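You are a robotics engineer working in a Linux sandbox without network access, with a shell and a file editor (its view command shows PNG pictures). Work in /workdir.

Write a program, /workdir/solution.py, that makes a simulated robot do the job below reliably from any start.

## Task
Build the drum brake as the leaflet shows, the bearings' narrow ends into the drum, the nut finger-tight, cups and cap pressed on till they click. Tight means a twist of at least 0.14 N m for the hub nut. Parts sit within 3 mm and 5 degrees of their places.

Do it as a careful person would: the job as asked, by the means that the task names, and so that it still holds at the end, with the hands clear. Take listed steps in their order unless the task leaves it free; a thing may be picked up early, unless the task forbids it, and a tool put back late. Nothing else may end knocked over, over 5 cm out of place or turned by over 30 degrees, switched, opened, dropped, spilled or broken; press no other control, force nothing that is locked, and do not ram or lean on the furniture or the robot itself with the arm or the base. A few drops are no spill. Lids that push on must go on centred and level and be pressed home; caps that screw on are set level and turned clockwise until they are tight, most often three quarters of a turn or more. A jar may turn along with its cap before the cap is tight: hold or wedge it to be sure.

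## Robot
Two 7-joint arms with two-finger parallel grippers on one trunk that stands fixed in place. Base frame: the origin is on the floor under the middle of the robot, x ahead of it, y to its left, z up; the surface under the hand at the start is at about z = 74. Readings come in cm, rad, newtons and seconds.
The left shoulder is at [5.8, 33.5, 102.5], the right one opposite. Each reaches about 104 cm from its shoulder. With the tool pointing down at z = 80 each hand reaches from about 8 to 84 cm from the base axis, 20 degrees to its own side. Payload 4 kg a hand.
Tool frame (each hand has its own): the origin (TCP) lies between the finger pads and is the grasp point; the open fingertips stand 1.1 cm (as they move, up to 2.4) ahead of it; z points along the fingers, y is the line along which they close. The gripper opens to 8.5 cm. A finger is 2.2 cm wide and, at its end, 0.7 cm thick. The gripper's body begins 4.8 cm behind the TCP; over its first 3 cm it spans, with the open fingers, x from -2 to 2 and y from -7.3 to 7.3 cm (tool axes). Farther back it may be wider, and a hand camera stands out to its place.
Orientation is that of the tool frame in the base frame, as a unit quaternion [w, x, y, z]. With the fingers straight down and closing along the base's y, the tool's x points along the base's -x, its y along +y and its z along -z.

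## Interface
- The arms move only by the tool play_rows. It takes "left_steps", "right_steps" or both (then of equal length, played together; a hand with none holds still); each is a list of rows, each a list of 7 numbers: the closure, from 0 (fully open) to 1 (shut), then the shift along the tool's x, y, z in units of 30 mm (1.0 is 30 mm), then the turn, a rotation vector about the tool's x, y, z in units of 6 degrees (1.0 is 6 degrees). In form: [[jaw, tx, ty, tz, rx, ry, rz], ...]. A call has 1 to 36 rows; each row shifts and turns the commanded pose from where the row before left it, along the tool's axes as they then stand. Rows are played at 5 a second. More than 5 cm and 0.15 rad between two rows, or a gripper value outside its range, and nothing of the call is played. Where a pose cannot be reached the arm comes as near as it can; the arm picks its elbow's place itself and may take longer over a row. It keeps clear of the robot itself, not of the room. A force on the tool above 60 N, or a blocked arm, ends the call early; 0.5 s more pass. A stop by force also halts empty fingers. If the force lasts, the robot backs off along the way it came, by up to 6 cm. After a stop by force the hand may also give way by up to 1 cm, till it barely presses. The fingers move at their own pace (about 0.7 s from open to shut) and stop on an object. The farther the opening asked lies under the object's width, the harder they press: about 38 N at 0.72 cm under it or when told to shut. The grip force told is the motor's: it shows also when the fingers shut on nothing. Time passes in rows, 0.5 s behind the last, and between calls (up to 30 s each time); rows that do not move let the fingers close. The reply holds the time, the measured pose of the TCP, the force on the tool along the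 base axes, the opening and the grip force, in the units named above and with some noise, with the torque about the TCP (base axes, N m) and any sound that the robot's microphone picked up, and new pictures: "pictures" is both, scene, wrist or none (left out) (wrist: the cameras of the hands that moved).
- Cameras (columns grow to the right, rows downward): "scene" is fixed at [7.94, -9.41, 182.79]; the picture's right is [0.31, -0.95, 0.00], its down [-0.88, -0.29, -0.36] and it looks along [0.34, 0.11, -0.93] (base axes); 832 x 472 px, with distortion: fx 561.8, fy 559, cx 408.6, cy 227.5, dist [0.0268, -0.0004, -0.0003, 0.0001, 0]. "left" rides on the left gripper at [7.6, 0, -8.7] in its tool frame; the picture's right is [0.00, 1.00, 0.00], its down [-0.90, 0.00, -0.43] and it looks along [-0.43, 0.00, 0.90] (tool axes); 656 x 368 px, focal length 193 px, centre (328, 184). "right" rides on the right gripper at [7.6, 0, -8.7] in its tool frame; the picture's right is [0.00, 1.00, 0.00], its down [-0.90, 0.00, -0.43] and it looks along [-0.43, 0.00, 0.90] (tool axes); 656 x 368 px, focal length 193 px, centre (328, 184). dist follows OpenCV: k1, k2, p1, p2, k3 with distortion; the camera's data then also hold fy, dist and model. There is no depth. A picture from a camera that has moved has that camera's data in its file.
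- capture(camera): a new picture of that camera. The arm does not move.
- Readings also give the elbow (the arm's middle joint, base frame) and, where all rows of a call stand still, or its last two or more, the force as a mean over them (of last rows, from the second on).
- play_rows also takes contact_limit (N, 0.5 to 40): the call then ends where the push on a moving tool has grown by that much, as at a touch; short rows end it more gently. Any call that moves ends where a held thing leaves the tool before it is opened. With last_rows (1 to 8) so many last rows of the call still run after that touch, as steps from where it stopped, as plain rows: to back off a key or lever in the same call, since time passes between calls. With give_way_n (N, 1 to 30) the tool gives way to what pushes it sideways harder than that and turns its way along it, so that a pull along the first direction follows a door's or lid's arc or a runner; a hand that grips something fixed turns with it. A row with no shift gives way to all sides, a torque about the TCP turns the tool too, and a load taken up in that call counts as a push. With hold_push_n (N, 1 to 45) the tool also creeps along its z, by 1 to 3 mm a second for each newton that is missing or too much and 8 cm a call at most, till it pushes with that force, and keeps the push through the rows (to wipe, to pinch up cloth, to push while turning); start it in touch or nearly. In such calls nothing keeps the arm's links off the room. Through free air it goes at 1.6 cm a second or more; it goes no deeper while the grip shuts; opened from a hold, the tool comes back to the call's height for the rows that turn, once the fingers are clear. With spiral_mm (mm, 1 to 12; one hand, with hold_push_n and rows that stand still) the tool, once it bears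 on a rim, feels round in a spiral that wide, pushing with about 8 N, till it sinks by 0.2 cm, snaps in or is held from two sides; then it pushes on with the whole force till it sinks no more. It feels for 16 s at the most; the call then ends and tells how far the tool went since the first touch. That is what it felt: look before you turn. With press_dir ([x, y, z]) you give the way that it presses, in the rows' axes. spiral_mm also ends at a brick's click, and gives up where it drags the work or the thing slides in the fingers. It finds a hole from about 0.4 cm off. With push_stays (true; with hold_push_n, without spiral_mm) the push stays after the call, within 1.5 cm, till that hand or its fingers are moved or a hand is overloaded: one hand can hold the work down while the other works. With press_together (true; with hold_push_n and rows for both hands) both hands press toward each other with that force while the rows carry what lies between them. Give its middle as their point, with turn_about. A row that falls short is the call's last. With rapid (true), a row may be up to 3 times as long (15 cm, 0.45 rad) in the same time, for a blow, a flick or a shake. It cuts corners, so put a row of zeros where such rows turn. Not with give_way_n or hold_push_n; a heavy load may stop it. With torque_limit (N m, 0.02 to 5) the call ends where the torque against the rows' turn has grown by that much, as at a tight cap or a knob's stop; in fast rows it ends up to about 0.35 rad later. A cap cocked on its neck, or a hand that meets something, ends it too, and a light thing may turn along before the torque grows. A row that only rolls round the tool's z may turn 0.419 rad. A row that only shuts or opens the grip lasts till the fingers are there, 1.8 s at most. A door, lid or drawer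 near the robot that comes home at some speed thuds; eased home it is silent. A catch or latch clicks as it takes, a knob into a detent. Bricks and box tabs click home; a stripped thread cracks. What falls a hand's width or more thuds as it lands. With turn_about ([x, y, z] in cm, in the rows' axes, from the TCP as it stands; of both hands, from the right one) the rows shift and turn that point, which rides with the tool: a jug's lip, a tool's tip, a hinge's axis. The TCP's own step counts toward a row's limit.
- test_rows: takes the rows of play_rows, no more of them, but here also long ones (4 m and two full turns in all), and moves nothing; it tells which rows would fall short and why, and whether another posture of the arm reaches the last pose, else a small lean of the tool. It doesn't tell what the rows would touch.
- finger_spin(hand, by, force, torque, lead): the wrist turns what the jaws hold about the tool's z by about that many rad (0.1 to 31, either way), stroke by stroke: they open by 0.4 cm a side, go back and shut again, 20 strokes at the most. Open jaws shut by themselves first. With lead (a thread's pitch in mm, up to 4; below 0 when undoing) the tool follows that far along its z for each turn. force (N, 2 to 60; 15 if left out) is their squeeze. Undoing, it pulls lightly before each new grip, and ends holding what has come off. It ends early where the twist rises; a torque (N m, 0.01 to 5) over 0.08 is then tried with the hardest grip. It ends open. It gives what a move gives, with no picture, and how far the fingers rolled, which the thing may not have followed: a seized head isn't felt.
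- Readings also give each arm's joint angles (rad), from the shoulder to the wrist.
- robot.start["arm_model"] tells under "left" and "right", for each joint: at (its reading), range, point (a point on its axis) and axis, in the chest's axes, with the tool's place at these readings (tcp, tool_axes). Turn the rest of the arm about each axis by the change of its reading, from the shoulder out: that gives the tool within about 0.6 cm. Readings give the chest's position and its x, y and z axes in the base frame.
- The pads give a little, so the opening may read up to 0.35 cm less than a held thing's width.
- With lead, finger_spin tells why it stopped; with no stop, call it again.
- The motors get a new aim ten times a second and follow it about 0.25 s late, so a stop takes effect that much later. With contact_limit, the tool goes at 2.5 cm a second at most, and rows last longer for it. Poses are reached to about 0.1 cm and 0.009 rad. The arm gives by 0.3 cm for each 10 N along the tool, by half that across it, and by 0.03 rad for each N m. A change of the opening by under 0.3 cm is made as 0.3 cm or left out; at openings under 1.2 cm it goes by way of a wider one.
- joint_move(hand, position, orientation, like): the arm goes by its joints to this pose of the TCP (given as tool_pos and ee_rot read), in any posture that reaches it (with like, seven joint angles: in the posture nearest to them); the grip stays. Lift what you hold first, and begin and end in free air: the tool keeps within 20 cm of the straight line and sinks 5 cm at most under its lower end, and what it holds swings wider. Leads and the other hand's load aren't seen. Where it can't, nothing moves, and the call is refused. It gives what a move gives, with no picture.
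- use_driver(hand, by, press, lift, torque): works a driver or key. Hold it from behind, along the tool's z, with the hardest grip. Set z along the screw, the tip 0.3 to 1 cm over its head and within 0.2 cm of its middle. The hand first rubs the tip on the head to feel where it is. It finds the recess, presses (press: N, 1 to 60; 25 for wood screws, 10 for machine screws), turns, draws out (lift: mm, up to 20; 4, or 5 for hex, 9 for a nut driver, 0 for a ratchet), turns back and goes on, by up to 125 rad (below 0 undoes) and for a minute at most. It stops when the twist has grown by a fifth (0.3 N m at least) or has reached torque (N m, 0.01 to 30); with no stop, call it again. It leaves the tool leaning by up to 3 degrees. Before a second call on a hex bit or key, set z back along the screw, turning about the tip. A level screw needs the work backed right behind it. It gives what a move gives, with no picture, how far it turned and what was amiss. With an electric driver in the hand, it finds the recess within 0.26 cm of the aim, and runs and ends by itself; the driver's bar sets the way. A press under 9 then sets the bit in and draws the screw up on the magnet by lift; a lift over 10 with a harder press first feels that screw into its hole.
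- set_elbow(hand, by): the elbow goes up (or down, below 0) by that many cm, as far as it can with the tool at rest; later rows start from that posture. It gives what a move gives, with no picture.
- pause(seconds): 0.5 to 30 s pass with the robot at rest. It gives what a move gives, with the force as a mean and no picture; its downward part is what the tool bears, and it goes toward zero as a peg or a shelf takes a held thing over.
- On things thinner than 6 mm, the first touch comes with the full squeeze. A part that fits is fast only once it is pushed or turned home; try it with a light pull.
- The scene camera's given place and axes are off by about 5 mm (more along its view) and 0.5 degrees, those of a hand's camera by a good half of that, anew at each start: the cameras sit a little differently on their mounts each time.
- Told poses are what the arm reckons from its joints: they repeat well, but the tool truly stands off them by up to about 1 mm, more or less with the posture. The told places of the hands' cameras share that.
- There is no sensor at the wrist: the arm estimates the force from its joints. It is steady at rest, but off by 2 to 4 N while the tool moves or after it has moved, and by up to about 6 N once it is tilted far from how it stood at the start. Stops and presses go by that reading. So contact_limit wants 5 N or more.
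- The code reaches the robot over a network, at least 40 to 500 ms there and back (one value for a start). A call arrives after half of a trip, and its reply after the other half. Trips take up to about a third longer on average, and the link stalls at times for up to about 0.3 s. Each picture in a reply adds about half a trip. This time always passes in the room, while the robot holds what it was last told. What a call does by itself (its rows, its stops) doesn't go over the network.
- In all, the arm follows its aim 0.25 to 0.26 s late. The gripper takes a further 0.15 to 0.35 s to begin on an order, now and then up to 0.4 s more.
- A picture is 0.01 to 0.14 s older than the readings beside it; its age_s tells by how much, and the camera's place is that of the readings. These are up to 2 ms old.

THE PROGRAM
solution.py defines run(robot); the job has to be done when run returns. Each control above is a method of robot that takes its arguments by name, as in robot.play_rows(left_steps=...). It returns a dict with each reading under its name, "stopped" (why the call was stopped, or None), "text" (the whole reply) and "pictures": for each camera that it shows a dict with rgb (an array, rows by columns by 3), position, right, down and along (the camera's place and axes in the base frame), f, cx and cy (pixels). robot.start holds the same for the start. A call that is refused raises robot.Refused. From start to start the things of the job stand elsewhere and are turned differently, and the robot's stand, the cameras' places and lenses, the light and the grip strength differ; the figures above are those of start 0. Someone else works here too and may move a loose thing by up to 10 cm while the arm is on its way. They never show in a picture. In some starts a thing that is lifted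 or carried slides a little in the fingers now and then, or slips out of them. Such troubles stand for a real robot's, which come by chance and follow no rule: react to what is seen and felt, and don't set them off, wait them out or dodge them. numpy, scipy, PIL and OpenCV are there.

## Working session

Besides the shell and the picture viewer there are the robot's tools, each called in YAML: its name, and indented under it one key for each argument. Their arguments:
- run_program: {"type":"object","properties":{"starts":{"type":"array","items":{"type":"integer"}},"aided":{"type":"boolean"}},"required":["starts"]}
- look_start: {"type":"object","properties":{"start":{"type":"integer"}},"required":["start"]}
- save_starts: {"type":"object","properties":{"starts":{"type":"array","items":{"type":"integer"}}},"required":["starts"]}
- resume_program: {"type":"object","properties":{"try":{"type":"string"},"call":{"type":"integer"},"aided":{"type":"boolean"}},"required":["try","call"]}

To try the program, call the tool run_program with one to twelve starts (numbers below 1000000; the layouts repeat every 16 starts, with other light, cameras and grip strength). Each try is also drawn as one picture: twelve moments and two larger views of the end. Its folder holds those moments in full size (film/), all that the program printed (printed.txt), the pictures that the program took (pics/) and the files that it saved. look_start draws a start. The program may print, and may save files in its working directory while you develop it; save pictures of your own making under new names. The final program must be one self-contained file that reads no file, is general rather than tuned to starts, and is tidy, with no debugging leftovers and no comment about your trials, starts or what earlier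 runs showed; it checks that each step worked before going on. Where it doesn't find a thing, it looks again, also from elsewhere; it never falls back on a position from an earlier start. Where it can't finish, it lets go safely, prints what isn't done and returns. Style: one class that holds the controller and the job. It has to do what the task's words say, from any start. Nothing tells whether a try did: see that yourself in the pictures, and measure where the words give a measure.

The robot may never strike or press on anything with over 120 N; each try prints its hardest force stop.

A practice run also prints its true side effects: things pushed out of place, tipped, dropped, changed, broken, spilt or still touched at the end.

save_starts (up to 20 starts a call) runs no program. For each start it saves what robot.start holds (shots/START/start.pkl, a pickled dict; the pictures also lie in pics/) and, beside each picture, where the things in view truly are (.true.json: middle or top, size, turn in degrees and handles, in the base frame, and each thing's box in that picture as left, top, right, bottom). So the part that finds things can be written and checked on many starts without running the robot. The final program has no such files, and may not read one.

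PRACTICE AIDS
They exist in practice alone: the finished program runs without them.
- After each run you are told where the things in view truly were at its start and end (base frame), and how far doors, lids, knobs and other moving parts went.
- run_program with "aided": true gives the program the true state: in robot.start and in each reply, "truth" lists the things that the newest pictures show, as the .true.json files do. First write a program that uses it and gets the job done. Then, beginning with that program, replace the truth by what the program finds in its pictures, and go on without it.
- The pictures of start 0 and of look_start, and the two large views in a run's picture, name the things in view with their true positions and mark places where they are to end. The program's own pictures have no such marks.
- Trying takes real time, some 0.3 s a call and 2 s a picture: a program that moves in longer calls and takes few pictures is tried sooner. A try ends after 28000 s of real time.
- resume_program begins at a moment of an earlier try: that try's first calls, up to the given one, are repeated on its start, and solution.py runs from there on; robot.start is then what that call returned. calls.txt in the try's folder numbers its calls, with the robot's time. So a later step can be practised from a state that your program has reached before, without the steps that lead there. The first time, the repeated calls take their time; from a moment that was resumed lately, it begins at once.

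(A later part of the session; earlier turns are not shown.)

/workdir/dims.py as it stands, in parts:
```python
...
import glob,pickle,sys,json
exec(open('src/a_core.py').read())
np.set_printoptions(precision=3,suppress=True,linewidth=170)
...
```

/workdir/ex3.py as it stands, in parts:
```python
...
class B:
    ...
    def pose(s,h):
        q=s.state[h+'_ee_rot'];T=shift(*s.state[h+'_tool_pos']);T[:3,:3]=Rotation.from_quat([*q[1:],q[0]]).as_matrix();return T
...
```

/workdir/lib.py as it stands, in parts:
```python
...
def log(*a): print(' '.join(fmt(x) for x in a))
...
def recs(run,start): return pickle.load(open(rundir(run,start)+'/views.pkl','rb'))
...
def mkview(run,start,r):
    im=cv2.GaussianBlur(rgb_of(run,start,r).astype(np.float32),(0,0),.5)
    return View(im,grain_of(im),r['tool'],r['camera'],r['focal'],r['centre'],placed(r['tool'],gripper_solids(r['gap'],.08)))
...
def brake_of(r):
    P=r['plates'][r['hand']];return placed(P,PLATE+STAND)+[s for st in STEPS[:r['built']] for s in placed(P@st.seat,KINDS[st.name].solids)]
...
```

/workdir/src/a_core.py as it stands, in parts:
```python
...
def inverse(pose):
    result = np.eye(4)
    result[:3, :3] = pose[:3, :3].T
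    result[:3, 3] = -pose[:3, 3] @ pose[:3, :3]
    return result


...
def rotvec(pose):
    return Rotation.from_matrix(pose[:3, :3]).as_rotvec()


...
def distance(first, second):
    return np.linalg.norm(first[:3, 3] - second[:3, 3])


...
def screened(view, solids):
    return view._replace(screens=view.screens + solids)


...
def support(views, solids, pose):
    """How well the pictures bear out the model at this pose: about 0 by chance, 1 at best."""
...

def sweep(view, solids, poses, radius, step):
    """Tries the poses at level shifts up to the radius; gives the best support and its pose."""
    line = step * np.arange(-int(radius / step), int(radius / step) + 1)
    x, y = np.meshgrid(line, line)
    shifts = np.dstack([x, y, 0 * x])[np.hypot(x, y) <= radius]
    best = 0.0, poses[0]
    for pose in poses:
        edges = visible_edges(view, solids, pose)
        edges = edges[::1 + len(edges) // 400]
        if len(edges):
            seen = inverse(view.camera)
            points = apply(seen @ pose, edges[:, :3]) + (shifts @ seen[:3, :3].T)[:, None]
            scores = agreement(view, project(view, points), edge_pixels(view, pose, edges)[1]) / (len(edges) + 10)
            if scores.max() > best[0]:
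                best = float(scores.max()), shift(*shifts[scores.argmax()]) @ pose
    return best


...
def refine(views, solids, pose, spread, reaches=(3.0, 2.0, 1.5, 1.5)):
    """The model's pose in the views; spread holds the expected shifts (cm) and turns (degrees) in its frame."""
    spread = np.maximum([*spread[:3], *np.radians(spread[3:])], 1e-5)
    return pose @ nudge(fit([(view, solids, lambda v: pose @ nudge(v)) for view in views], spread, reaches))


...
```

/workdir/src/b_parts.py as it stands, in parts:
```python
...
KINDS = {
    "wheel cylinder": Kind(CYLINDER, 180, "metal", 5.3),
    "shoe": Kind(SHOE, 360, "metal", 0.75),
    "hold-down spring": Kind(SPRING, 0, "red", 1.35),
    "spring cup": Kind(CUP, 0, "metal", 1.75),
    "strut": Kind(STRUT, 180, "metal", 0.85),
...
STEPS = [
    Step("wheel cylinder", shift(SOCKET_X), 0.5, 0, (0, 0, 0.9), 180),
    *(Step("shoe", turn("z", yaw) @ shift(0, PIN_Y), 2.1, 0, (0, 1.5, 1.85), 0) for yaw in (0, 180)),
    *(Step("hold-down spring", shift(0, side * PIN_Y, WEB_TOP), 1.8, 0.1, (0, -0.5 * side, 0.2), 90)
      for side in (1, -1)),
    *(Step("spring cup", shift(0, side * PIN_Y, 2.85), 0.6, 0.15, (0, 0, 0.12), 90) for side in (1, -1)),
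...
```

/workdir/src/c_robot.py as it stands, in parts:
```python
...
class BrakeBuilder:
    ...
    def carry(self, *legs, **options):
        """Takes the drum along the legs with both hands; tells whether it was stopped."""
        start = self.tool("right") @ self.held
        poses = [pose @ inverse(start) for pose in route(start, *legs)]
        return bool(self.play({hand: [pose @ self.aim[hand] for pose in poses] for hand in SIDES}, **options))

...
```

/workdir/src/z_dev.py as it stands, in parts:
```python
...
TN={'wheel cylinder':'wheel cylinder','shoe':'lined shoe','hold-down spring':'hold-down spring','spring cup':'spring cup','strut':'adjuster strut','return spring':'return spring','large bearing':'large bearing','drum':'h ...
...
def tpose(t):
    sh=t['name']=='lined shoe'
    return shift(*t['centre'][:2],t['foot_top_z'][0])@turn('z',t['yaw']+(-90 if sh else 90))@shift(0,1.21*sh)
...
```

```bash
cd /workdir
python3 - <<'E'
p='src/a_core.py';s=open(p).read()
s=s.replace('''def sweep(view, solids, poses, radius, step):
    """Tries the poses at level shifts up to the radius; gives the best support and its pose."""''','''def sweep(view, solids, poses, radius, step, plane=np.eye(3)[:2]):
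    """Tries the poses at shifts in the plane, up to the radius; gives the best support and its pose."""''')
s=s.replace('np.dstack([x, y, 0 * x])[np.hypot(x, y) <= radius]','np.dstack([x, y])[np.hypot(x, y) <= radius] @ plane')
open(p,'w').write(s)
E
cat > t4.py <<'E'
from lib import *
out={}
for run,n in [(14,1),(14,2),(14,3)]+[(17,k) for k in(0,1,4,5,6,7,8,9)]:
    prev=None
    for r in recs(run,n):
        if r['by'][-1]!='check_hold': continue
        name=STEPS[r['built']].name;k=KINDS[name];v=screened(mkview(run,n,r),brake_of(r))
        if r['by'][-2]=='pick': H=r['held']
        E=r['tool']@H
        s0,P=sweep(v,k.solids,[E],1.3,.05,r['tool'][:3,[0,2]].T)
        P=refine([v],k.solids,P,(.2,.2,.3,2,2,2 if k.period else 0));s=support([v],k.solids,P)
        d=(inverse(r['tool'])@P-H)[:3,3];rot=np.degrees(rotvec(inverse(r['tool'])@P@inverse(H)))
        t=min([t for t in r['truth'] if t['name']==TN[name]],key=lambda t:distance(tpose(t),E));dt=(inverse(r['tool'])@tpose(t)-H)[:3,3]
        if np.linalg.norm(d)>.25 or np.linalg.norm(dt)>.27 or np.linalg.norm(rot)>3: log(run,n,r['call'],r['by'][-2],name,s,d,rot,'true',dt)
        else: out.setdefault((name,r['by'][-2]),[]).append(np.r_[s,d,rot])
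for k,v in out.items(): log(k,len(v),'min',np.min(v,0)[0],np.mean(v,0)[1:4],np.std(v,0)[1:])
E
python3 t4.py | sed -E 's/([ [-])0\./\1./g'
```

```text
14 1 45 insert wheel cylinder .60 [.02 .01 .38] [-.05 -1.15 -.10] true [.05 -.08 .50]
14 1 142 insert hold-down spring .54 [-.74 -.05 .98] [-1.02 -.62 .00] true [.01 -.13 -.01]
14 2 100 insert hold-down spring .70 [-.37 .01 .44] [-.44 .25 .00] true [.06 .02 -.04]
14 2 116 pick hold-down spring .66 [.25 .00 -.42] [.38 -1.08 .00] true [.09 -.04 .00]
14 2 118 insert hold-down spring .61 [.11 -.03 -.30] [-.19 -.94 -.00] true [.02 .01 -.03]
14 2 299 pick large bearing .69 [.05 .04 .36] [-.21 .29 -.00] true [.04 .01 .45]
14 2 301 insert large bearing .66 [-.02 .02 .50] [.28 .17 .00] true [.11 .04 .47]
14 2 367 pick small bearing .78 [-.25 -.02 .25] [-.51 .99 -.00] true [.08 -.01 .03]
14 2 369 insert small bearing .48 [.28 -.03 -.28] [-.15 -.52 .00] true [.06 -.07 .07]
14 3 82 insert shoe .75 [-.20 .02 .59] [-.36 .66 2.35] true [-.26 .08 .75]
14 3 101 insert hold-down spring .64 [-.22 .04 .29] [-.19 -.52 -.00] true [-.06 .05 -.00]
14 3 224 insert strut .68 [.00 .02 -.02] [-4.02 -.05 .31] true [.05 .04 .01]
14 3 259 pick large bearing .66 [.09 -.08 .75] [.09 -1.22 .00] true [.10 -.04 .79]
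14 3 355 insert small bearing .55 [-.40 -.03 .43] [.19 -.40 .00] true [-.06 -.08 .10]
17 0 164 pick hold-down spring .67 [-.23 .01 .20] [-.17 .48 .00] true [.08 .02 -.12]
17 0 166 insert hold-down spring .60 [.20 .01 -.28] [.16 -.63 -.00] true [.17 .00 -.06]
17 0 182 pick hold-down spring .63 [.23 .03 -.38] [.17 -1.70 .01] true [.11 .10 -.07]
17 0 184 insert hold-down spring .68 [.40 .04 -.59] [-.41 -.78 .00] true [.18 .06 -.11]
17 0 261 insert strut .73 [-.01 .10 -.06] [-3.70 .18 .08] true [.04 .10 .02]
17 0 296 pick large bearing .66 [.08 -.03 .33] [-.38 -.74 -.00] true [.02 -.03 .39]
17 0 298 insert large bearing .79 [.09 -.02 .32] [-.33 -.23 -.00] true [.05 .01 .35]
17 0 367 insert small bearing .53 [-.43 .00 .46] [-.07 .24 .00] true [.06 .02 -.02]
17 0 438 insert washer .63 [-.04 .07 -.38] [.37 -.20 .00] true [-.04 .05 -.41]
17 1 100 insert hold-down spring .44 [-.20 -.06 .42] [.65 .80 .00] true [.16 -.04 -.11]
17 1 163 pick spring cup .76 [.16 -.06 -.23] [.21 -.46 -.00] true [.09 -.02 -.00]
17 1 229 insert strut .70 [-.02 .04 .12] [-3.97 -1.99 -.19] true [.07 .09 .35]
17 1 334 pick small bearing .69 [-.44 .00 .47] [.20 .07 -.00] true [-.00 .01 -.00]
17 4 96 insert shoe .58 [.03 .02 .19] [.04 .70 -.64] true [.43 -.00 .25]
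17 4 115 insert hold-down spring .54 [.31 .04 -.45] [.34 -.84 -.00] true [.11 .06 -.07]
17 4 218 insert strut .66 [.01 -.00 -.03] [-4.15 .29 -.16] true [.08 .05 .01]
17 4 253 pick large bearing .66 [.01 .03 .01] [.20 -.30 -.00] true [.27 -.02 .05]
17 4 255 insert large bearing .71 [.06 .04 -.04] [.04 .64 .00] true [.32 .07 .03]
17 4 321 insert small bearing .55 [.10 -.07 -.13] [.24 -1.12 -.00] true [.31 .01 .07]
17 4 356 pick washer .81 [.01 .01 -.02] [-.38 .31 .00] true [.27 -.02 -.05]
17 5 115 pick hold-down spring .55 [.19 -.01 -.31] [.20 -1.26 -.00] true [-.09 -.02 .09]
17 6 45 insert wheel cylinder .60 [.03 .01 .43] [-.53 .41 -.14] true [-.06 .03 .47]
17 6 194 insert strut .72 [-.01 -.00 -.04] [-3.01 .38 .15] true [-.06 -.03 .07]
17 6 294 pick small bearing .72 [-.32 .00 .31] [.14 .71 -.00] true [.00 -.01 .03]
17 6 297 insert small bearing .48 [.19 -.02 -.23] [-.40 -1.18 .01] true [-.00 .06 .13]
17 7 98 pick hold-down spring .59 [-.33 -.01 .41] [.17 .70 .00] true [.19 .00 -.09]
17 7 100 insert hold-down spring .46 [-.40 .03 .63] [-.11 .97 .01] true [.20 -.01 -.07]
17 7 116 pick hold-down spring .53 [.23 -.03 -.39] [.07 -1.56 .00] true [.22 -.09 -.09]
17 7 118 insert hold-down spring .57 [.47 -.03 -.70] [.35 -.90 .00] true [.14 -.04 -.08]
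17 7 136 insert spring cup .67 [-.34 -.01 .44] [-.08 -2.40 -.01] true [.21 -.01 -.07]
17 8 100 insert hold-down spring .61 [.19 .01 -.24] [.73 -1.14 -.00] true [-.01 -.06 .07]
17 8 118 insert hold-down spring .68 [.20 -.02 -.29] [.48 -1.14 -.00] true [-.03 .03 .02]
17 9 118 insert hold-down spring .66 [.30 .03 -.42] [-.31 -.96 .00] true [-.03 -.02 .11]
[wheel cylinder pick] 12 min .58 [.04 .01 -.01] [.04 .03 .03 .35 .69 .26]
[wheel cylinder insert] 10 min .52 [.00 .01 -.01] [.09 .02 .05 .29 1.33 .31]
[shoe pick] 24 min .69 [.01 .02 .01] [.02 .02 .05 .31 .21 .52]
[shoe insert] 20 min .63 [.00 .02 -.02] [.02 .03 .03 .14 .17 .37]
[hold-down spring pick] 14 min .34 [-.01 -.01 .00] [.08 .03 .10 .42 .69 .00]
[spring cup pick] 15 min .50 [.04 -.00 -.06] [.06 .03 .08 .11 .36 .00]
[spring cup insert] 15 min .67 [-.03 -.01 .01] [.04 .04 .06 .06 .47 .00]
[strut pick] 8 min .65 [-.00 -.01 -.01] [.01 .05 .02 1.59 .18 .20]
[strut insert] 2 min .64 [.00 -.05 -.02] [.01 .02 .00 2.69 .19 .06]
[return spring pick] 9 min .61 [.00 -.02 -.01] [.01 .04 .02 .35 .18 .26]
[return spring insert] 7 min .65 [.00 -.03 -.04] [.01 .03 .02 .16 .26 .26]
[large bearing pick] 5 min .65 [.05 .04 -.00] [.04 .03 .05 .12 .32 .00]
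[washer pick] 6 min .76 [-.01 .01 .01] [.06 .04 .07 .27 .34 .00]
[washer insert] 5 min .54 [-.04 .00 .06] [.05 .03 .06 .10 .38 .00]
[nut pick] 6 min .67 [.02 -.01 -.04] [.04 .03 .05 .19 .32 .61]
[nut insert] 6 min .44 [-.01 -.01 .01] [.04 .03 .05 .17 .11 .31]
[cap pick] 6 min .63 [.01 -.00 -.00] [.01 .04 .02 .10 .18 .00]
[cap insert] 6 min .62 [.01 .01 -.01] [.02 .04 .02 .21 .16 .00]
[hold-down spring insert] 7 min .55 [.01 .01 -.02] [.07 .02 .12 .32 .44 .00]
[large bearing insert] 4 min .68 [.07 .04 -.01] [.03 .03 .05 .12 .18 .00]
[small bearing pick] 5 min .58 [-.06 -.02 .05] [.06 .03 .07 .91 .79 .00]
[small bearing insert] 2 min .51 [-.06 -.03 .06] [.02 .02 .02 .10 .02 .00]
```

```bash
cd /workdir && cat mk.sh && wc -l src/* && cat src/a_core.py
```

```text
#!/bin/bash
# mk.sh dev | final
cd /workdir
if [ "$1" = final ]; then cat src/[a-y]_*.py | grep -v '^ *#D ' > solution.py
else cat src/[a-z]_*.py $2 | sed -E 's/^( *)#D /\1/' > solution.py; fi
python3 -m py_compile solution.py && wc -l solution.py
  441 src/a_core.py
  132 src/b_parts.py
  538 src/c_robot.py
   44 src/z_dev.py
 1155 total
"""Builds the drum brake of the leaflet with two arms.

Lengths are in cm, forces in N and angles in degrees. A pose is a 4 x 4 matrix.
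Parts are found by fitting the edges of simple solid models to the hand cameras' pictures.
"""
from collections import namedtuple
from itertools import cycle

import cv2
import numpy as np
from scipy import ndimage
from scipy.optimize import linear_sum_assignment
from scipy.spatial import cKDTree
from scipy.spatial.transform import Rotation


# ---------------------------------------------------------------- poses

def shift(x=0.0, y=0.0, z=0.0):
    pose = np.eye(4)
    pose[:3, 3] = x, y, z
    return pose


def turn(axis, degrees):
    pose = np.eye(4)
    pose[:3, :3] = Rotation.from_euler(axis, degrees, degrees=True).as_matrix()
    return pose


def nudge(vector):
    """The pose that shifts by vector[:3] and turns by the rotation vector vector[3:] (rad)."""
    pose = shift(*vector[:3])
    pose[:3, :3] = cv2.Rodrigues(np.array(vector[3:], float))[0]
    return pose


def inverse(pose):
    result = np.eye(4)
    result[:3, :3] = pose[:3, :3].T
    result[:3, 3] = -pose[:3, 3] @ pose[:3, :3]
    return result


def apply(pose, points):
    return np.asarray(points, float) @ pose[:3, :3].T + pose[:3, 3]


def rotvec(pose):
    return Rotation.from_matrix(pose[:3, :3]).as_rotvec()


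def yaw_of(pose):
    """The turn about the vertical, read from the y axis, so that it serves for tools and parts alike."""
    return np.degrees(np.arctan2(-pose[0, 1], pose[1, 1]))


def tilt_of(pose):
    return np.degrees(np.arccos(np.clip(pose[2, 2], -1, 1)))


def wrap(angle, period=360.0):
    return (angle + period / 2) % period - period / 2


def distance(first, second):
    return np.linalg.norm(first[:3, 3] - second[:3, 3])


def upright(x, y, z, yaw):
    """The pose of a tool that points down. At yaw 0 its camera is on the robot's side."""
    return shift(x, y, z) @ turn("z", yaw) @ turn("y", 180)


def route(start, *legs):
    """The poses, one for each row, along legs that are each a goal and the longest step toward it."""
    poses = []
    for goal, step in legs:
        way, spin = goal[:3, 3] - start[:3, 3], rotvec(inverse(start) @ goal)
        count = 1 + int(max(np.linalg.norm(way) / step, np.linalg.norm(spin) / min(0.14, 0.06 * step)))
        poses += [shift(*way * share) @ start @ nudge([0, 0, 0, *spin * share])
                  for share in np.arange(1, count + 1) / count]
        start = goal
    return poses


# ---------------------------------------------------------------- solid models

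# An outline that is turned about z by +-span degrees (round) or drawn along z over span (not round).
Solid = namedtuple("Solid", "round outline span pose")
# A picture with its edge directions (grain), the camera's pose and the solids that stand in its sight.
View = namedtuple("View", "image grain tool camera focal centre screens")


def lathe(outline, pose=np.eye(4), arc=180.0):
    return Solid(True, np.array(outline, float), arc, pose)


def tube(radius, low, high, bore=0.0, pose=np.eye(4), arc=180.0):
    return lathe([(bore, low), (radius, low), (radius, high), (bore, high)], pose, arc)


def prism(outline, low, high, pose=np.eye(4)):
    return Solid(False, np.array(outline, float), (low, high), pose)


def block(half_x, half_y, low, high, pose=np.eye(4)):
    return prism([(-half_x, -half_y), (half_x, -half_y), (half_x, half_y), (-half_x, half_y)], low, high, pose)


def arc_points(radius, first, last, count):
    angles = np.radians(np.linspace(first, last, count))
    return radius * np.column_stack([np.cos(angles), np.sin(angles)])


def placed(pose, solids):
    return [solid._replace(pose=pose @ solid.pose) for solid in solids]


def bounds(solid):
    low, high = solid.outline.min(0), solid.outline.max(0)
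    if not solid.round:
        return np.array([*low, solid.span[0]]), np.array([*high, solid.span[1]])
    back = min(low[0] * np.cos(np.radians(solid.span)), high[0] * np.cos(np.radians(solid.span)))
    return np.array([back, -high[0], low[1]]), np.array([high[0], high[0], high[1]])


def inside(solid, points):
    """Which of the points, given in the solid's own frame, lie in it."""
    x, y, z = np.moveaxis(points, -1, 0)
    if solid.round:
        a, b = np.hypot(x, y), z
        within = x >= a * np.cos(np.radians(solid.span)) - 1e-9
    else:
        a, b = x, y
        within = (z > solid.span[0]) & (z < solid.span[1])
    odd = np.zeros(a.shape, bool)
    for (a0, b0), (a1, b1) in zip(solid.outline, np.roll(solid.outline, 1, 0)):
        if b0 != b1:
            odd ^= ((b0 > b) != (b1 > b)) & (a < a0 + (b - b0) * (a1 - a0) / (b1 - b0))
    return odd & within


def hidden(points, eye, solids):
    """Which of the points have one of the solids between them and the eye."""
    result = np.zeros(len(points), bool)
    for solid in solids:
        back = inverse(solid.pose)
        start = apply(back, points)
        way = apply(back, eye) - start
        length = np.linalg.norm(way, axis=1)
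        way = way / length[:, None] + 1e-12
        ends = (np.array(bounds(solid))[:, None] - start) / way
        near, far = np.maximum(ends.min(0).max(1), 0.03), np.minimum(ends.max(0).min(1), length)
        rays = np.flatnonzero((far > near) & ~result)
        if len(rays):
            steps = int(np.clip((far - near)[rays].max() / 0.15, 6, 40))
            depth = near[rays, None] + (far - near)[rays, None] * np.linspace(0.002, 0.998, steps)
            result[rays] = inside(solid, start[rays, None] + depth[..., None] * way[rays, None]).any(1)
    return result


def solid_edges(solid, eye, spacing):
    """Points and tangents along a solid's sharp edges and along its outline as seen from the eye."""
    pieces = []

    def line(start, end):
        start, end = np.array(start), np.array(end)
        length = np.linalg.norm(end - start)
        count = max(1, int(length / spacing + 0.37))
        share = (np.arange(count)[:, None] + 0.5) / count
        pieces.append(np.hstack([start + share * (end - start), np.tile((end - start) / length, (count, 1))]))

    corners, following = solid.outline, np.roll(solid.outline, -1, 0)
    heading = np.degrees(np.arctan2(*(following - corners).T))
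    sharp = np.abs(wrap(heading - np.roll(heading, 1))) > 20
    if solid.round:
        eye = apply(inverse(solid.pose), eye)
        arc = np.radians(solid.span)
        for (r, z), (r1, z1), is_sharp in zip(corners, following, sharp):
            if r > 0 and is_sharp:
                count = max(12, int(2 * arc * r / spacing))
                angles = arc * (2 * (np.arange(count) + 0.5) / count - 1)
                c, s = np.cos(angles), np.sin(angles)
                pieces.append(np.column_stack([r * c, r * s, z + 0 * c, -s, c, 0 * c]))
            sides = [-arc, arc] if solid.span < 180 else []
            if z1 > z and r + r1 > 0:
                graze = (r + (r1 - r) * (eye[2] - z) / (z1 - z)) / (np.hypot(eye[0], eye[1]) + 1e-9)
                if abs(graze) < 1:
                    sides += [wrap(np.arctan2(eye[1], eye[0]) + k * np.arccos(graze), 2 * np.pi) for k in (-1, 1)]
            for angle in sides:
                if abs(angle) <= arc:
                    c, s = 1.001 * np.cos(angle), 1.001 * np.sin(angle)
                    line((r * c, r * s, z), (r1 * c, r1 * s, z1))
    else:
        for corner, after, is_sharp in zip(corners, following, sharp):
            for z in solid.span:
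                line((*corner, z), (*after, z))
            if is_sharp:
                line((*corner, solid.span[0]), (*corner, solid.span[1]))
    both = np.vstack(pieces)
    return np.hstack([apply(solid.pose, both[:, :3]), both[:, 3:] @ solid.pose[:3, :3].T])


def model_edges(solids, eye, spacing):
    return np.vstack([solid_edges(solid, eye, spacing) for solid in solids])


def tip_reach(gap):
    """How far the fingertips stand ahead of the TCP at this opening."""
    return np.sqrt(5.75 ** 2 - (gap / 2 - 0.57) ** 2) - 3.3


def gripper_solids(gap, margin):
    """The fingers, their links and the palm in the tool's frame, grown by the margin."""
    y, z, m = gap / 2, tip_reach(gap), margin
    side_on = np.array([[0, 0, 1, 0], [1, 0, 0, 0], [0, 1, 0, 0], [0, 0, 0, 1.0]])
    shapes = [
        (1.1, [(y - m, z + m), (y + 0.75 + m, z + m), (y + 1.3 + m, z - 3.8), (y - m, z - 3.8)]),
        (1.4, [(y - m, z - 3.4 + m), (y + 1.3 + m, z - 3.4 + m), (y + 3.2 + m, z - 4.6),
               (6.8 + m, -7.3), (6.8, -9.0), (y - m, z - 5.7)]),
        (1.95, [(y + 0.1 - m, z - 3.8 + m), (y + 1.4 + m, z - 3.8 + m), (y + 1.4 + m, z - 5.0),
                (2.0 + m, -8.2), (0.7 - m, -7.4)])]
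    solids = [prism(outline, -half - m, half + m, turn("z", angle) @ side_on)
              for half, outline in shapes for angle in (0, 180)]
    return solids + [block(3.0, 1.5, -9.0, -6.3 + m), tube(3.8, -12.0, -7.0 + m)]


# ---------------------------------------------------------------- fitting models to pictures

def project(view, points):
    """The pixels of points that are given in the camera's frame."""
    return view.centre + view.focal * points[..., :2] / np.maximum(points[..., 2:], 0.5)


def screened(view, solids):
    return view._replace(screens=view.screens + solids)


def sample(image, pixels):
    """The image's values at an array (rows, columns, 2) of pixel places."""
    return cv2.remap(image, pixels.astype(np.float32), None, cv2.INTER_CUBIC, borderMode=cv2.BORDER_REPLICATE)


def edge_pixels(view, pose, edges):
    """Where the edge points lie in the picture, and their unit normals there."""
    seen = inverse(view.camera) @ pose
    pixels = project(view, apply(seen, edges[:, :3]))
    along = project(view, apply(seen, edges[:, :3] + 0.01 * edges[:, 3:])) - pixels
    return pixels, along[:, ::-1] * (1, -1) / (np.linalg.norm(along, axis=1, keepdims=True) + 1e-9)


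def in_sight(view, solids, pose, points):
    seen = apply(inverse(view.camera) @ pose, points)
    pixels = project(view, seen)
    ok = (seen[:, 2] > 2) & np.all((pixels > 4) & (pixels < np.array(view.image.shape[1::-1]) - 5), 1)
    ok[ok] = ~hidden(apply(pose, points[ok]), view.camera[:3, 3], placed(pose, solids) + view.screens)
    return ok


def find_edges(view, pixels, normals, reach):
    """The offset along each normal of the nearest clear edge within reach, and that edge's strength."""
    offsets = np.arange(-reach - 1.0, reach + 1.01, 0.5)
    places = pixels[:, None] + offsets[None, :, None] * normals[:, None]
    along = (normals[:, ::-1] * (1, -1))[:, None]
    profile = sum(sample(view.image, places + k * along) for k in (-0.8, 0, 0.8)) / 3
    slope = np.linalg.norm(profile[:, 2:] - profile[:, :-2], axis=2)
    before, here, after = slope[:, :-2], slope[:, 1:-1], slope[:, 2:]
    offsets = offsets[2:-2]
    merit = ((here >= before) & (here > after)) * here / (here + 20) * np.exp(-0.7 * (offsets / reach) ** 2)
    pick = np.arange(len(pixels)), merit.argmax(1)
    bend = np.minimum(before[pick] - 2 * here[pick] + after[pick], -1e-6)
    fine = np.clip(0.25 * (before[pick] - after[pick]) / bend, -0.25, 0.25)
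    return offsets[pick[1]] + fine, here[pick] * (merit[pick] > 0)


def crowded(pixels, normals):
    """Which edge points have another edge running so close beside them that the two blur into one."""
    first, second = cKDTree(pixels).query_pairs(2.2, output_type="ndarray").T
    apart = pixels[second] - pixels[first]
    beside = np.minimum(*(np.abs((apart * normals[k]).sum(1)) for k in (first, second))) > 0.45
    beside &= np.abs((normals[first] * normals[second]).sum(1)) > 0.93
    result = np.zeros(len(pixels), bool)
    result[first[beside]] = result[second[beside]] = True
    return result


def grain_of(image):
    """For each pixel, the direction of its edge as a doubled angle, with a length from 0 (flat) to 1."""
    gx, gy = (cv2.Scharr(image, cv2.CV_32F, k, 1 - k) / 32 for k in (1, 0))
    xx, yy, xy = (gx * gx).sum(2), (gy * gy).sum(2), (gx * gy).sum(2)
    return np.dstack([xx - yy, 2 * xy]) / (xx + yy + 30)[..., None]


def visible_edges(view, solids, pose, pixels_apart=2.0):
    eye = apply(inverse(pose), view.camera[:3, 3])
    edges = model_edges(solids, eye, pixels_apart * np.linalg.norm(eye) / view.focal)
    return edges[in_sight(view, solids, pose, edges[:, :3])]


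def agreement(view, pixels, normals):
    """How many of the model's edge points have an edge of the picture along them, for each row of pixel places."""
    doubled = np.column_stack([normals[:, 0] ** 2 - normals[:, 1] ** 2, 2 * normals[:, 0] * normals[:, 1]])
    return (sample(view.grain, pixels) * doubled).sum(2).sum(1)


def support(views, solids, pose):
    """How well the pictures bear out the model at this pose: about 0 by chance, 1 at best."""
    total, count = 0.0, 10
    for view in views:
        edges = visible_edges(view, solids, pose)
        if len(edges):
            pixels, normals = edge_pixels(view, pose, edges)
            total += float(agreement(view, pixels[None], normals)[0])
            count += len(edges)
    return total / count


def sweep(view, solids, poses, radius, step, plane=np.eye(3)[:2]):
    """Tries the poses at shifts in the plane, up to the radius; gives the best support and its pose."""
    line = step * np.arange(-int(radius / step), int(radius / step) + 1)
    x, y = np.meshgrid(line, line)
    shifts = np.dstack([x, y])[np.hypot(x, y) <= radius] @ plane
    best = 0.0, poses[0]
    for pose in poses:
        edges = visible_edges(view, solids, pose)
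        edges = edges[::1 + len(edges) // 400]
        if len(edges):
            seen = inverse(view.camera)
            points = apply(seen @ pose, edges[:, :3]) + (shifts @ seen[:3, :3].T)[:, None]
            scores = agreement(view, project(view, points), edge_pixels(view, pose, edges)[1]) / (len(edges) + 10)
            if scores.max() > best[0]:
                best = float(scores.max()), shift(*shifts[scores.argmax()]) @ pose
    return best


def fit(sights, spread, reaches=(3.0, 2.0, 1.5, 1.5)):
    """Finds the parameters, expected within their spread of zero, that lay the models' edges on the pictures'.

    Each sight is a view, a model and a function that gives the model's pose from the parameters.
    """
    values = np.zeros(len(spread))
    prior = 1 / np.square(spread)
    for reach in reaches:
        slopes, offsets, weights = [], [], []
        for view, solids, pose_of in sights:
            pose = pose_of(values)
            edges = visible_edges(view, solids, pose)
            if len(edges) == 0:
                continue
            pixels, normals = edge_pixels(view, pose, edges)
            offset, strength = find_edges(view, pixels, normals, reach)
            moved = [project(view, apply(inverse(view.camera) @ pose_of(values + step), edges[:, :3]))
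                     for step in 1e-5 * np.eye(len(values))]
            slopes.append(((moved - pixels) * normals).sum(2).T / 1e-5)
            offsets.append(offset)
            weights.append(strength ** 2 / (strength ** 2 + 64) * np.where(crowded(pixels, normals), 0.1, 1))
        if not slopes:
            break
        slopes, offsets, weights = np.vstack(slopes), np.concatenate(offsets), np.concatenate(weights)
        change = np.zeros(len(values))
        for scale in np.geomspace(1.5 * reach, 0.7, 6):
            trust = weights / (1 + ((offsets - slopes @ change) / scale) ** 2) ** 2
            change = np.linalg.solve(slopes.T @ (slopes * trust[:, None]) + np.diag(prior),
                                     slopes.T @ (trust * offsets) - prior * values)
        values = values + change
    return values


def refine(views, solids, pose, spread, reaches=(3.0, 2.0, 1.5, 1.5)):
    """The model's pose in the views; spread holds the expected shifts (cm) and turns (degrees) in its frame."""
    spread = np.maximum([*spread[:3], *np.radians(spread[3:])], 1e-5)
    return pose @ nudge(fit([(view, solids, lambda v: pose @ nudge(v)) for view in views], spread, reaches))


def settle(views, solids, period, pose, radius, swing):
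    """The support and the pose of a model that lies level within the radius and the swing of this pose."""
    views = sorted(views, key=lambda view: -len(visible_edges(view, solids, pose)))[:3]
    size = max(np.abs(apply(solid.pose, bounds(solid))[:, :2]).max() for solid in solids)
    pixel = distance(views[0].camera, pose) / views[0].focal
    step = np.degrees(1.5 * pixel / size)
    steps = int(min(swing, period / 2) / step + 0.5)
    poses = [pose @ turn("z", step * k) for k in range(-steps, steps + 1)]
    pose = sweep(views[0], solids, poses, radius, pixel)[1]
    pose = refine(views, solids, pose, (0.2, 0.2, 0.01, 0, 0, 2 if period else 0), (2.5, 1.5, 1.5))
    return support(views, solids, pose), pose


# ---------------------------------------------------------------- searching the table

CELL = 0.25
AREA = np.dstack(np.meshgrid(np.arange(20, 85, CELL), np.arange(-62, 62, CELL), indexing="ij"))


def top_view(view, image, height):
    """The image's values over the area at this height; not a number where it is out of the picture."""
    points = apply(inverse(view.camera), np.dstack([AREA, np.full(AREA.shape[:2], height)]))
    return cv2.remap(image, project(view, points).astype(np.float32), None, cv2.INTER_LINEAR,
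                     borderValue=(np.nan,) * 3)


def colour_masks(view, table):
    """For each colour, how surely each pixel shows it rather than the table top; not a number behind a screen."""
    red, green, blue = np.log(cv2.split(view.image + 8))
    tone = cv2.GaussianBlur(np.dstack([red - green, green - blue, (red + green + blue) / 3]), (0, 0), 0.7)
    for solid in view.screens:
        corners = apply(inverse(view.camera), solid_edges(solid, view.camera[:3, 3], 0.5)[:, :3])
        cv2.fillConvexPoly(tone, cv2.convexHull(project(view, corners).astype(np.int32)), (np.nan,) * 3)
    tones = top_view(view, tone, table)
    tone -= np.median(tones[tones[..., 0] >= np.nanmedian(tones[..., 0])], 0)
    red, green = np.clip(5 * tone[..., 0] - 1, 0, 1), np.clip(-5 * tone[..., 0] - 1.5, 0, 1)
    strange = np.clip(2 * np.linalg.norm(tone / np.float32([0.12, 0.2, 0.67]), axis=2) - 0.9, 0, 1)
    return {"red": red, "green": green, "metal": strange * (1 - red) * (1 - green)}


def relief(solids):
    """The model's height over each cell round its origin; 0 beside it."""
    corners = model_edges(solids, np.array([0, 0, 100.0]), 0.5)[:, :3]
    cells = int((np.hypot(corners[:, 0], corners[:, 1]).max() + 1.5) / CELL)
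    line = CELL * np.arange(-cells, cells + 1)
    points = np.stack(np.meshgrid(line, line, np.arange(0.1, corners[:, 2].max(), 0.2), indexing="ij"), -1)
    filled = np.any([inside(solid, apply(inverse(solid.pose), points)) for solid in solids], 0)
    return (filled * points[..., 2]).max(2)


def likely_places(views, masks, solids, period, table):
    """The few poses at which the model's outline best matches a patch of the masks, and how well (0 to 1)."""
    heights = relief(solids)
    body = heights > 0
    level = table + np.median(heights[body])
    cover = np.nan_to_num(np.fmin.reduce([top_view(view, mask, level) for view, mask in zip(views, masks)]))
    away = CELL * ndimage.distance_transform_edt(~ndimage.binary_fill_holes(body))
    ring = (away > 0.3) & (away < 1.1)
    template = (body / body.sum() - ring / ring.sum()).astype(np.float32)
    yaws = np.arange(0, max(period, 1), 5)
    matches = np.dstack([cv2.filter2D(cover, -1, ndimage.rotate(template, yaw, reshape=False, order=1))
                         for yaw in yaws])
    best = matches.max(2)
    peaks = np.argwhere((best == ndimage.maximum_filter(best, 13)) & (best > 0.25))
    peaks = sorted(map(tuple, peaks), key=lambda cell: -best[cell])[:6]
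    return [(best[cell], shift(*AREA[cell], table) @ turn("z", yaws[matches[cell].argmax()])) for cell in peaks]
```

```bash
cd /workdir && cat src/b_parts.py
```

```text
# ---------------------------------------------------------------- the brake and its parts

ALONG_X = np.array([[0, 0, 1, 0], [1, 0, 0, 0], [0, 1, 0, 0], [0, 0, 0, 1.0]])
ALONG_Y = turn("x", 90)

TABLE = 74.0

# The plate's frame has its origin in the middle of its top face and x toward the cylinder's socket.
PLATE_HEIGHT = 5.0
SPINDLE_TOP = 9.2
PIN_Y, PIN_TOP = 7.0, 3.45
PEG_X, PEG_Y, PEG_TOP = 4.05, 5.67, 2.8
SOCKET_X = 6.41
WEB_TOP = 1.65
REST_HEIGHT = 1.2

PLATE = [
    tube(10.2, -0.3, 0),
    lathe([(0, 0), (1.79, 0), (1.79, 1.2), (1.24, 1.2), (1.24, 2.75), (0.845, 3.5), (0.845, 7.2), (0.795, 7.22),
           (0.795, 8.98), (0.62, SPINDLE_TOP), (0, SPINDLE_TOP)]),
    prism([(-2.66, 0), (2.66, 0), (2.66, 2.13), (2.27, 2.55), (-2.27, 2.55), (-2.66, 2.13)], -7.36, -5.34, ALONG_X),
    *(tube(0.15, 0, PIN_TOP, pose=shift(0, side * PIN_Y)) for side in (-1, 1)),
    *(block(0.155, 2.0, 0, 0.5, shift(SOCKET_X + side * 1.355)) for side in (-1, 1)),
    *(block(1.2, 0.155, 0, 0.5, shift(SOCKET_X, side * 1.855)) for side in (-1, 1))]

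STAND = [block(7.5, 7.5, -PLATE_HEIGHT, 1.2 - PLATE_HEIGHT)]

CYLINDER = [
    block(0.9, 1.5, 0, 0.6),
    lathe([(0, -2.66), (0.64, -2.66), (1.06, -2.16), (1.06, -1.77), (1.135, -1.77), (1.135, 1.77), (1.06, 1.77),
           (1.06, 2.16), (0.64, 2.66), (0, 2.66)], shift(z=1.71) @ ALONG_Y),
    tube(0.37, 2.6, 3.11),
    tube(0.17, 3.11, 3.55)]

SHOE = placed(shift(0, -PIN_Y) @ turn("z", 90), [
    tube(8.46, 0, 3.0, 8.2, arc=63.9),
    tube(8.85, 0.1, 2.9, 8.46, arc=56.0),
    prism(np.vstack([arc_points(8.2, -70.6, 70.6, 25), arc_points(5.58, 60.8, -60.8, 19)]), 1.35, WEB_TOP),
    tube(0.24, WEB_TOP - 0.02, WEB_TOP, pose=shift(PIN_Y)),
    *(tube(0.2, WEB_TOP, PEG_TOP, pose=shift(PEG_Y, side * PEG_X)) for side in (-1, 1))])

EYES = [solid for side in (-1, 1) for solid in (
    tube(0.685, 0.15, 0.53, 0.305, shift(0, side * PEG_Y)), block(0.27, 0.65, 0.15, 0.53, shift(0, side * 4.37)))]
STRUT = EYES + [block(0.39, 3.73, 0.1, 1.07), tube(0.72, -0.24, 0.24, pose=shift(z=0.81) @ ALONG_Y)]
RETURN_SPRING = EYES + [tube(0.56, -3.75, 3.75, pose=shift(z=0.6) @ ALONG_Y)]

DRUM = [
    lathe([(9.1, 0), (9.63, 0), (9.63, 4.29), (2.79, 4.29), (2.79, 5.84), (2.35, 5.84), (2.35, 6.67), (2.11, 6.67),
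           (2.05, 5.29), (1.5, 5.28), (1.32, 5.28), (1.32, 2.0)]),
    *(lathe([(0, 4.29), (0.57, 4.29), (0.57, 6.31), (0.51, 6.46), (0, 6.46)], turn("z", angle) @ shift(5.2))
      for angle in (45, 135, 225, 315))]

SPRING = [tube(0.63, 0, 1.02, 0.43)]
CUP = [tube(0.905, 0, 0.76, 0.21)]
LARGE_BEARING = [lathe([(1.284, 0), (2.2, 0), (1.89, 1.34), (1.284, 1.34)])]
SMALL_BEARING = [lathe([(0.876, 0), (1.52, 0), (1.89, 1.13), (0.876, 1.13)])]
WASHER = [tube(1.81, 0, 0.28, 0.856)]
WASHER_REST = [block(1.5, 0.5, -REST_HEIGHT, 0, shift(0, side * 1.1)) for side in (-1, 1)]
NUT = [prism(arc_points(1.395, 0, 300, 6), 0, 1.29), tube(0.81, 1.27, 1.29)]
CAP = [lathe([(0, 0), (2.75, 0), (2.75, 3.39), (2.6, 3.645), (0, 3.8)])]

# period: the turn after which the part looks the same (0 if round). width: what the fingers span on it.
Kind = namedtuple("Kind", "solids period colour width")
KINDS = {
    "wheel cylinder": Kind(CYLINDER, 180, "metal", 5.3),
    "shoe": Kind(SHOE, 360, "metal", 0.75),
    "hold-down spring": Kind(SPRING, 0, "red", 1.35),
    "spring cup": Kind(CUP, 0, "metal", 1.75),
    "strut": Kind(STRUT, 180, "metal", 0.85),
    "return spring": Kind(RETURN_SPRING, 180, "green", 1.2),
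    "large bearing": Kind(LARGE_BEARING, 0, "metal", 4.5),
    "drum": Kind(DRUM, 90, "metal", 1.12),
    "small bearing": Kind(SMALL_BEARING, 0, "metal", 3.9),
    "washer": Kind(WASHER, 0, "metal", 3.5),
    "nut": Kind(NUT, 60, "metal", 2.4),
    "cap": Kind(CAP, 0, "metal", 5.45),
}

# A part that lies loose, with its pose in the base frame.
Part = namedtuple("Part", "name pose")

# seat: the part's place on the plate. entry: how far over its seat it first meets what guides it there.
# drop: how far over its seat it is let go. tips and yaw: where the left hand holds it, in the seat's frame;
# the right hand's hold is the mirror image.
Step = namedtuple("Step", "name seat entry drop tips yaw")
STEPS = [
    Step("wheel cylinder", shift(SOCKET_X), 0.5, 0, (0, 0, 0.9), 180),
    *(Step("shoe", turn("z", yaw) @ shift(0, PIN_Y), 2.1, 0, (0, 1.5, 1.85), 0) for yaw in (0, 180)),
    *(Step("hold-down spring", shift(0, side * PIN_Y, WEB_TOP), 1.8, 0.1, (0, -0.5 * side, 0.2), 90)
      for side in (1, -1)),
    *(Step("spring cup", shift(0, side * PIN_Y, 2.85), 0.6, 0.15, (0, 0, 0.12), 90) for side in (1, -1)),
    Step("strut", shift(PEG_X, 0, 1.72), 0.95, 0, (0, 3.3, 0.15), 90),
    Step("return spring", shift(-PEG_X, 0, 1.72), 0.95, 0.3, (0, 3.6, 0.15), 90),
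    Step("large bearing", shift(z=1.2), 8.0, 1.0, (0, 0, 0), 0),
    Step("drum", shift(z=0.3), 8.9, 0, None, None),
    Step("small bearing", shift(z=5.6), 3.6, 1.0, (0, 0, 0.5), 0),
    Step("washer", shift(z=6.9), 2.3, 0.4, (0, 0, -0.15), 0),
    Step("nut", shift(z=7.25), 1.95, 0.85, (0, 0, 0.3), 0),
    Step("cap", shift(z=6.15), 3.05, 0, (0, 0, 1.6), 90),
]

# The hands' holds on two opposite studs of the drum, which is too heavy for one. The left leans out of the way.
DRUM_GRASPS = {
    "right": turn("z", -45) @ upright(5.2, 0, 4.45, 180) @ shift(z=-tip_reach(1.12)),
    "left": turn("z", 135) @ upright(5.0, 0, 5.0, 0) @ turn("y", 30) @ shift(z=-tip_reach(1.12)),
}

# The parts that are pressed home from above: the opening of the fingers and the height of the part's top.
PRESSES = {"spring cup": (0, 0.67), "large bearing": (2.85, 1.39), "small bearing": (1.9, 1.15), "cap": (0, 3.7)}
CLICKING = ("spring cup", "cap")


def pad_solids(gap):
    """The two finger pads in the tool's frame."""
    tip = tip_reach(gap)
    outline = [(-1.1, tip - 3.75), (1.1, tip - 3.75), (1.1, tip - 0.2), (0.9, tip), (-0.9, tip), (-1.1, tip - 0.2)]
    return [prism(outline, gap / 2, gap / 2 + 0.72, turn("z", angle) @ ALONG_Y) for angle in (0, 180)]


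def crowding(tool, gap, points):
    """How near the points come to the gripper and its camera: 0 if they are well clear, over 100 if they touch."""
    points = apply(inverse(tool), points)
    points = points[np.linalg.norm(points, axis=1) < 16]
    cost = 0
    for margin, weight in ((0.9, 1), (0.5, 3), (0.25, 10), (0.05, 100)):
        solids = gripper_solids(gap, margin) + [block(3.5 + margin, 4.5 + margin, -13, -6.5 + margin, shift(6.5))]
        if not any(inside(solid, apply(inverse(solid.pose), points)).any() for solid in solids):
            break
        cost += weight
    return cost
```

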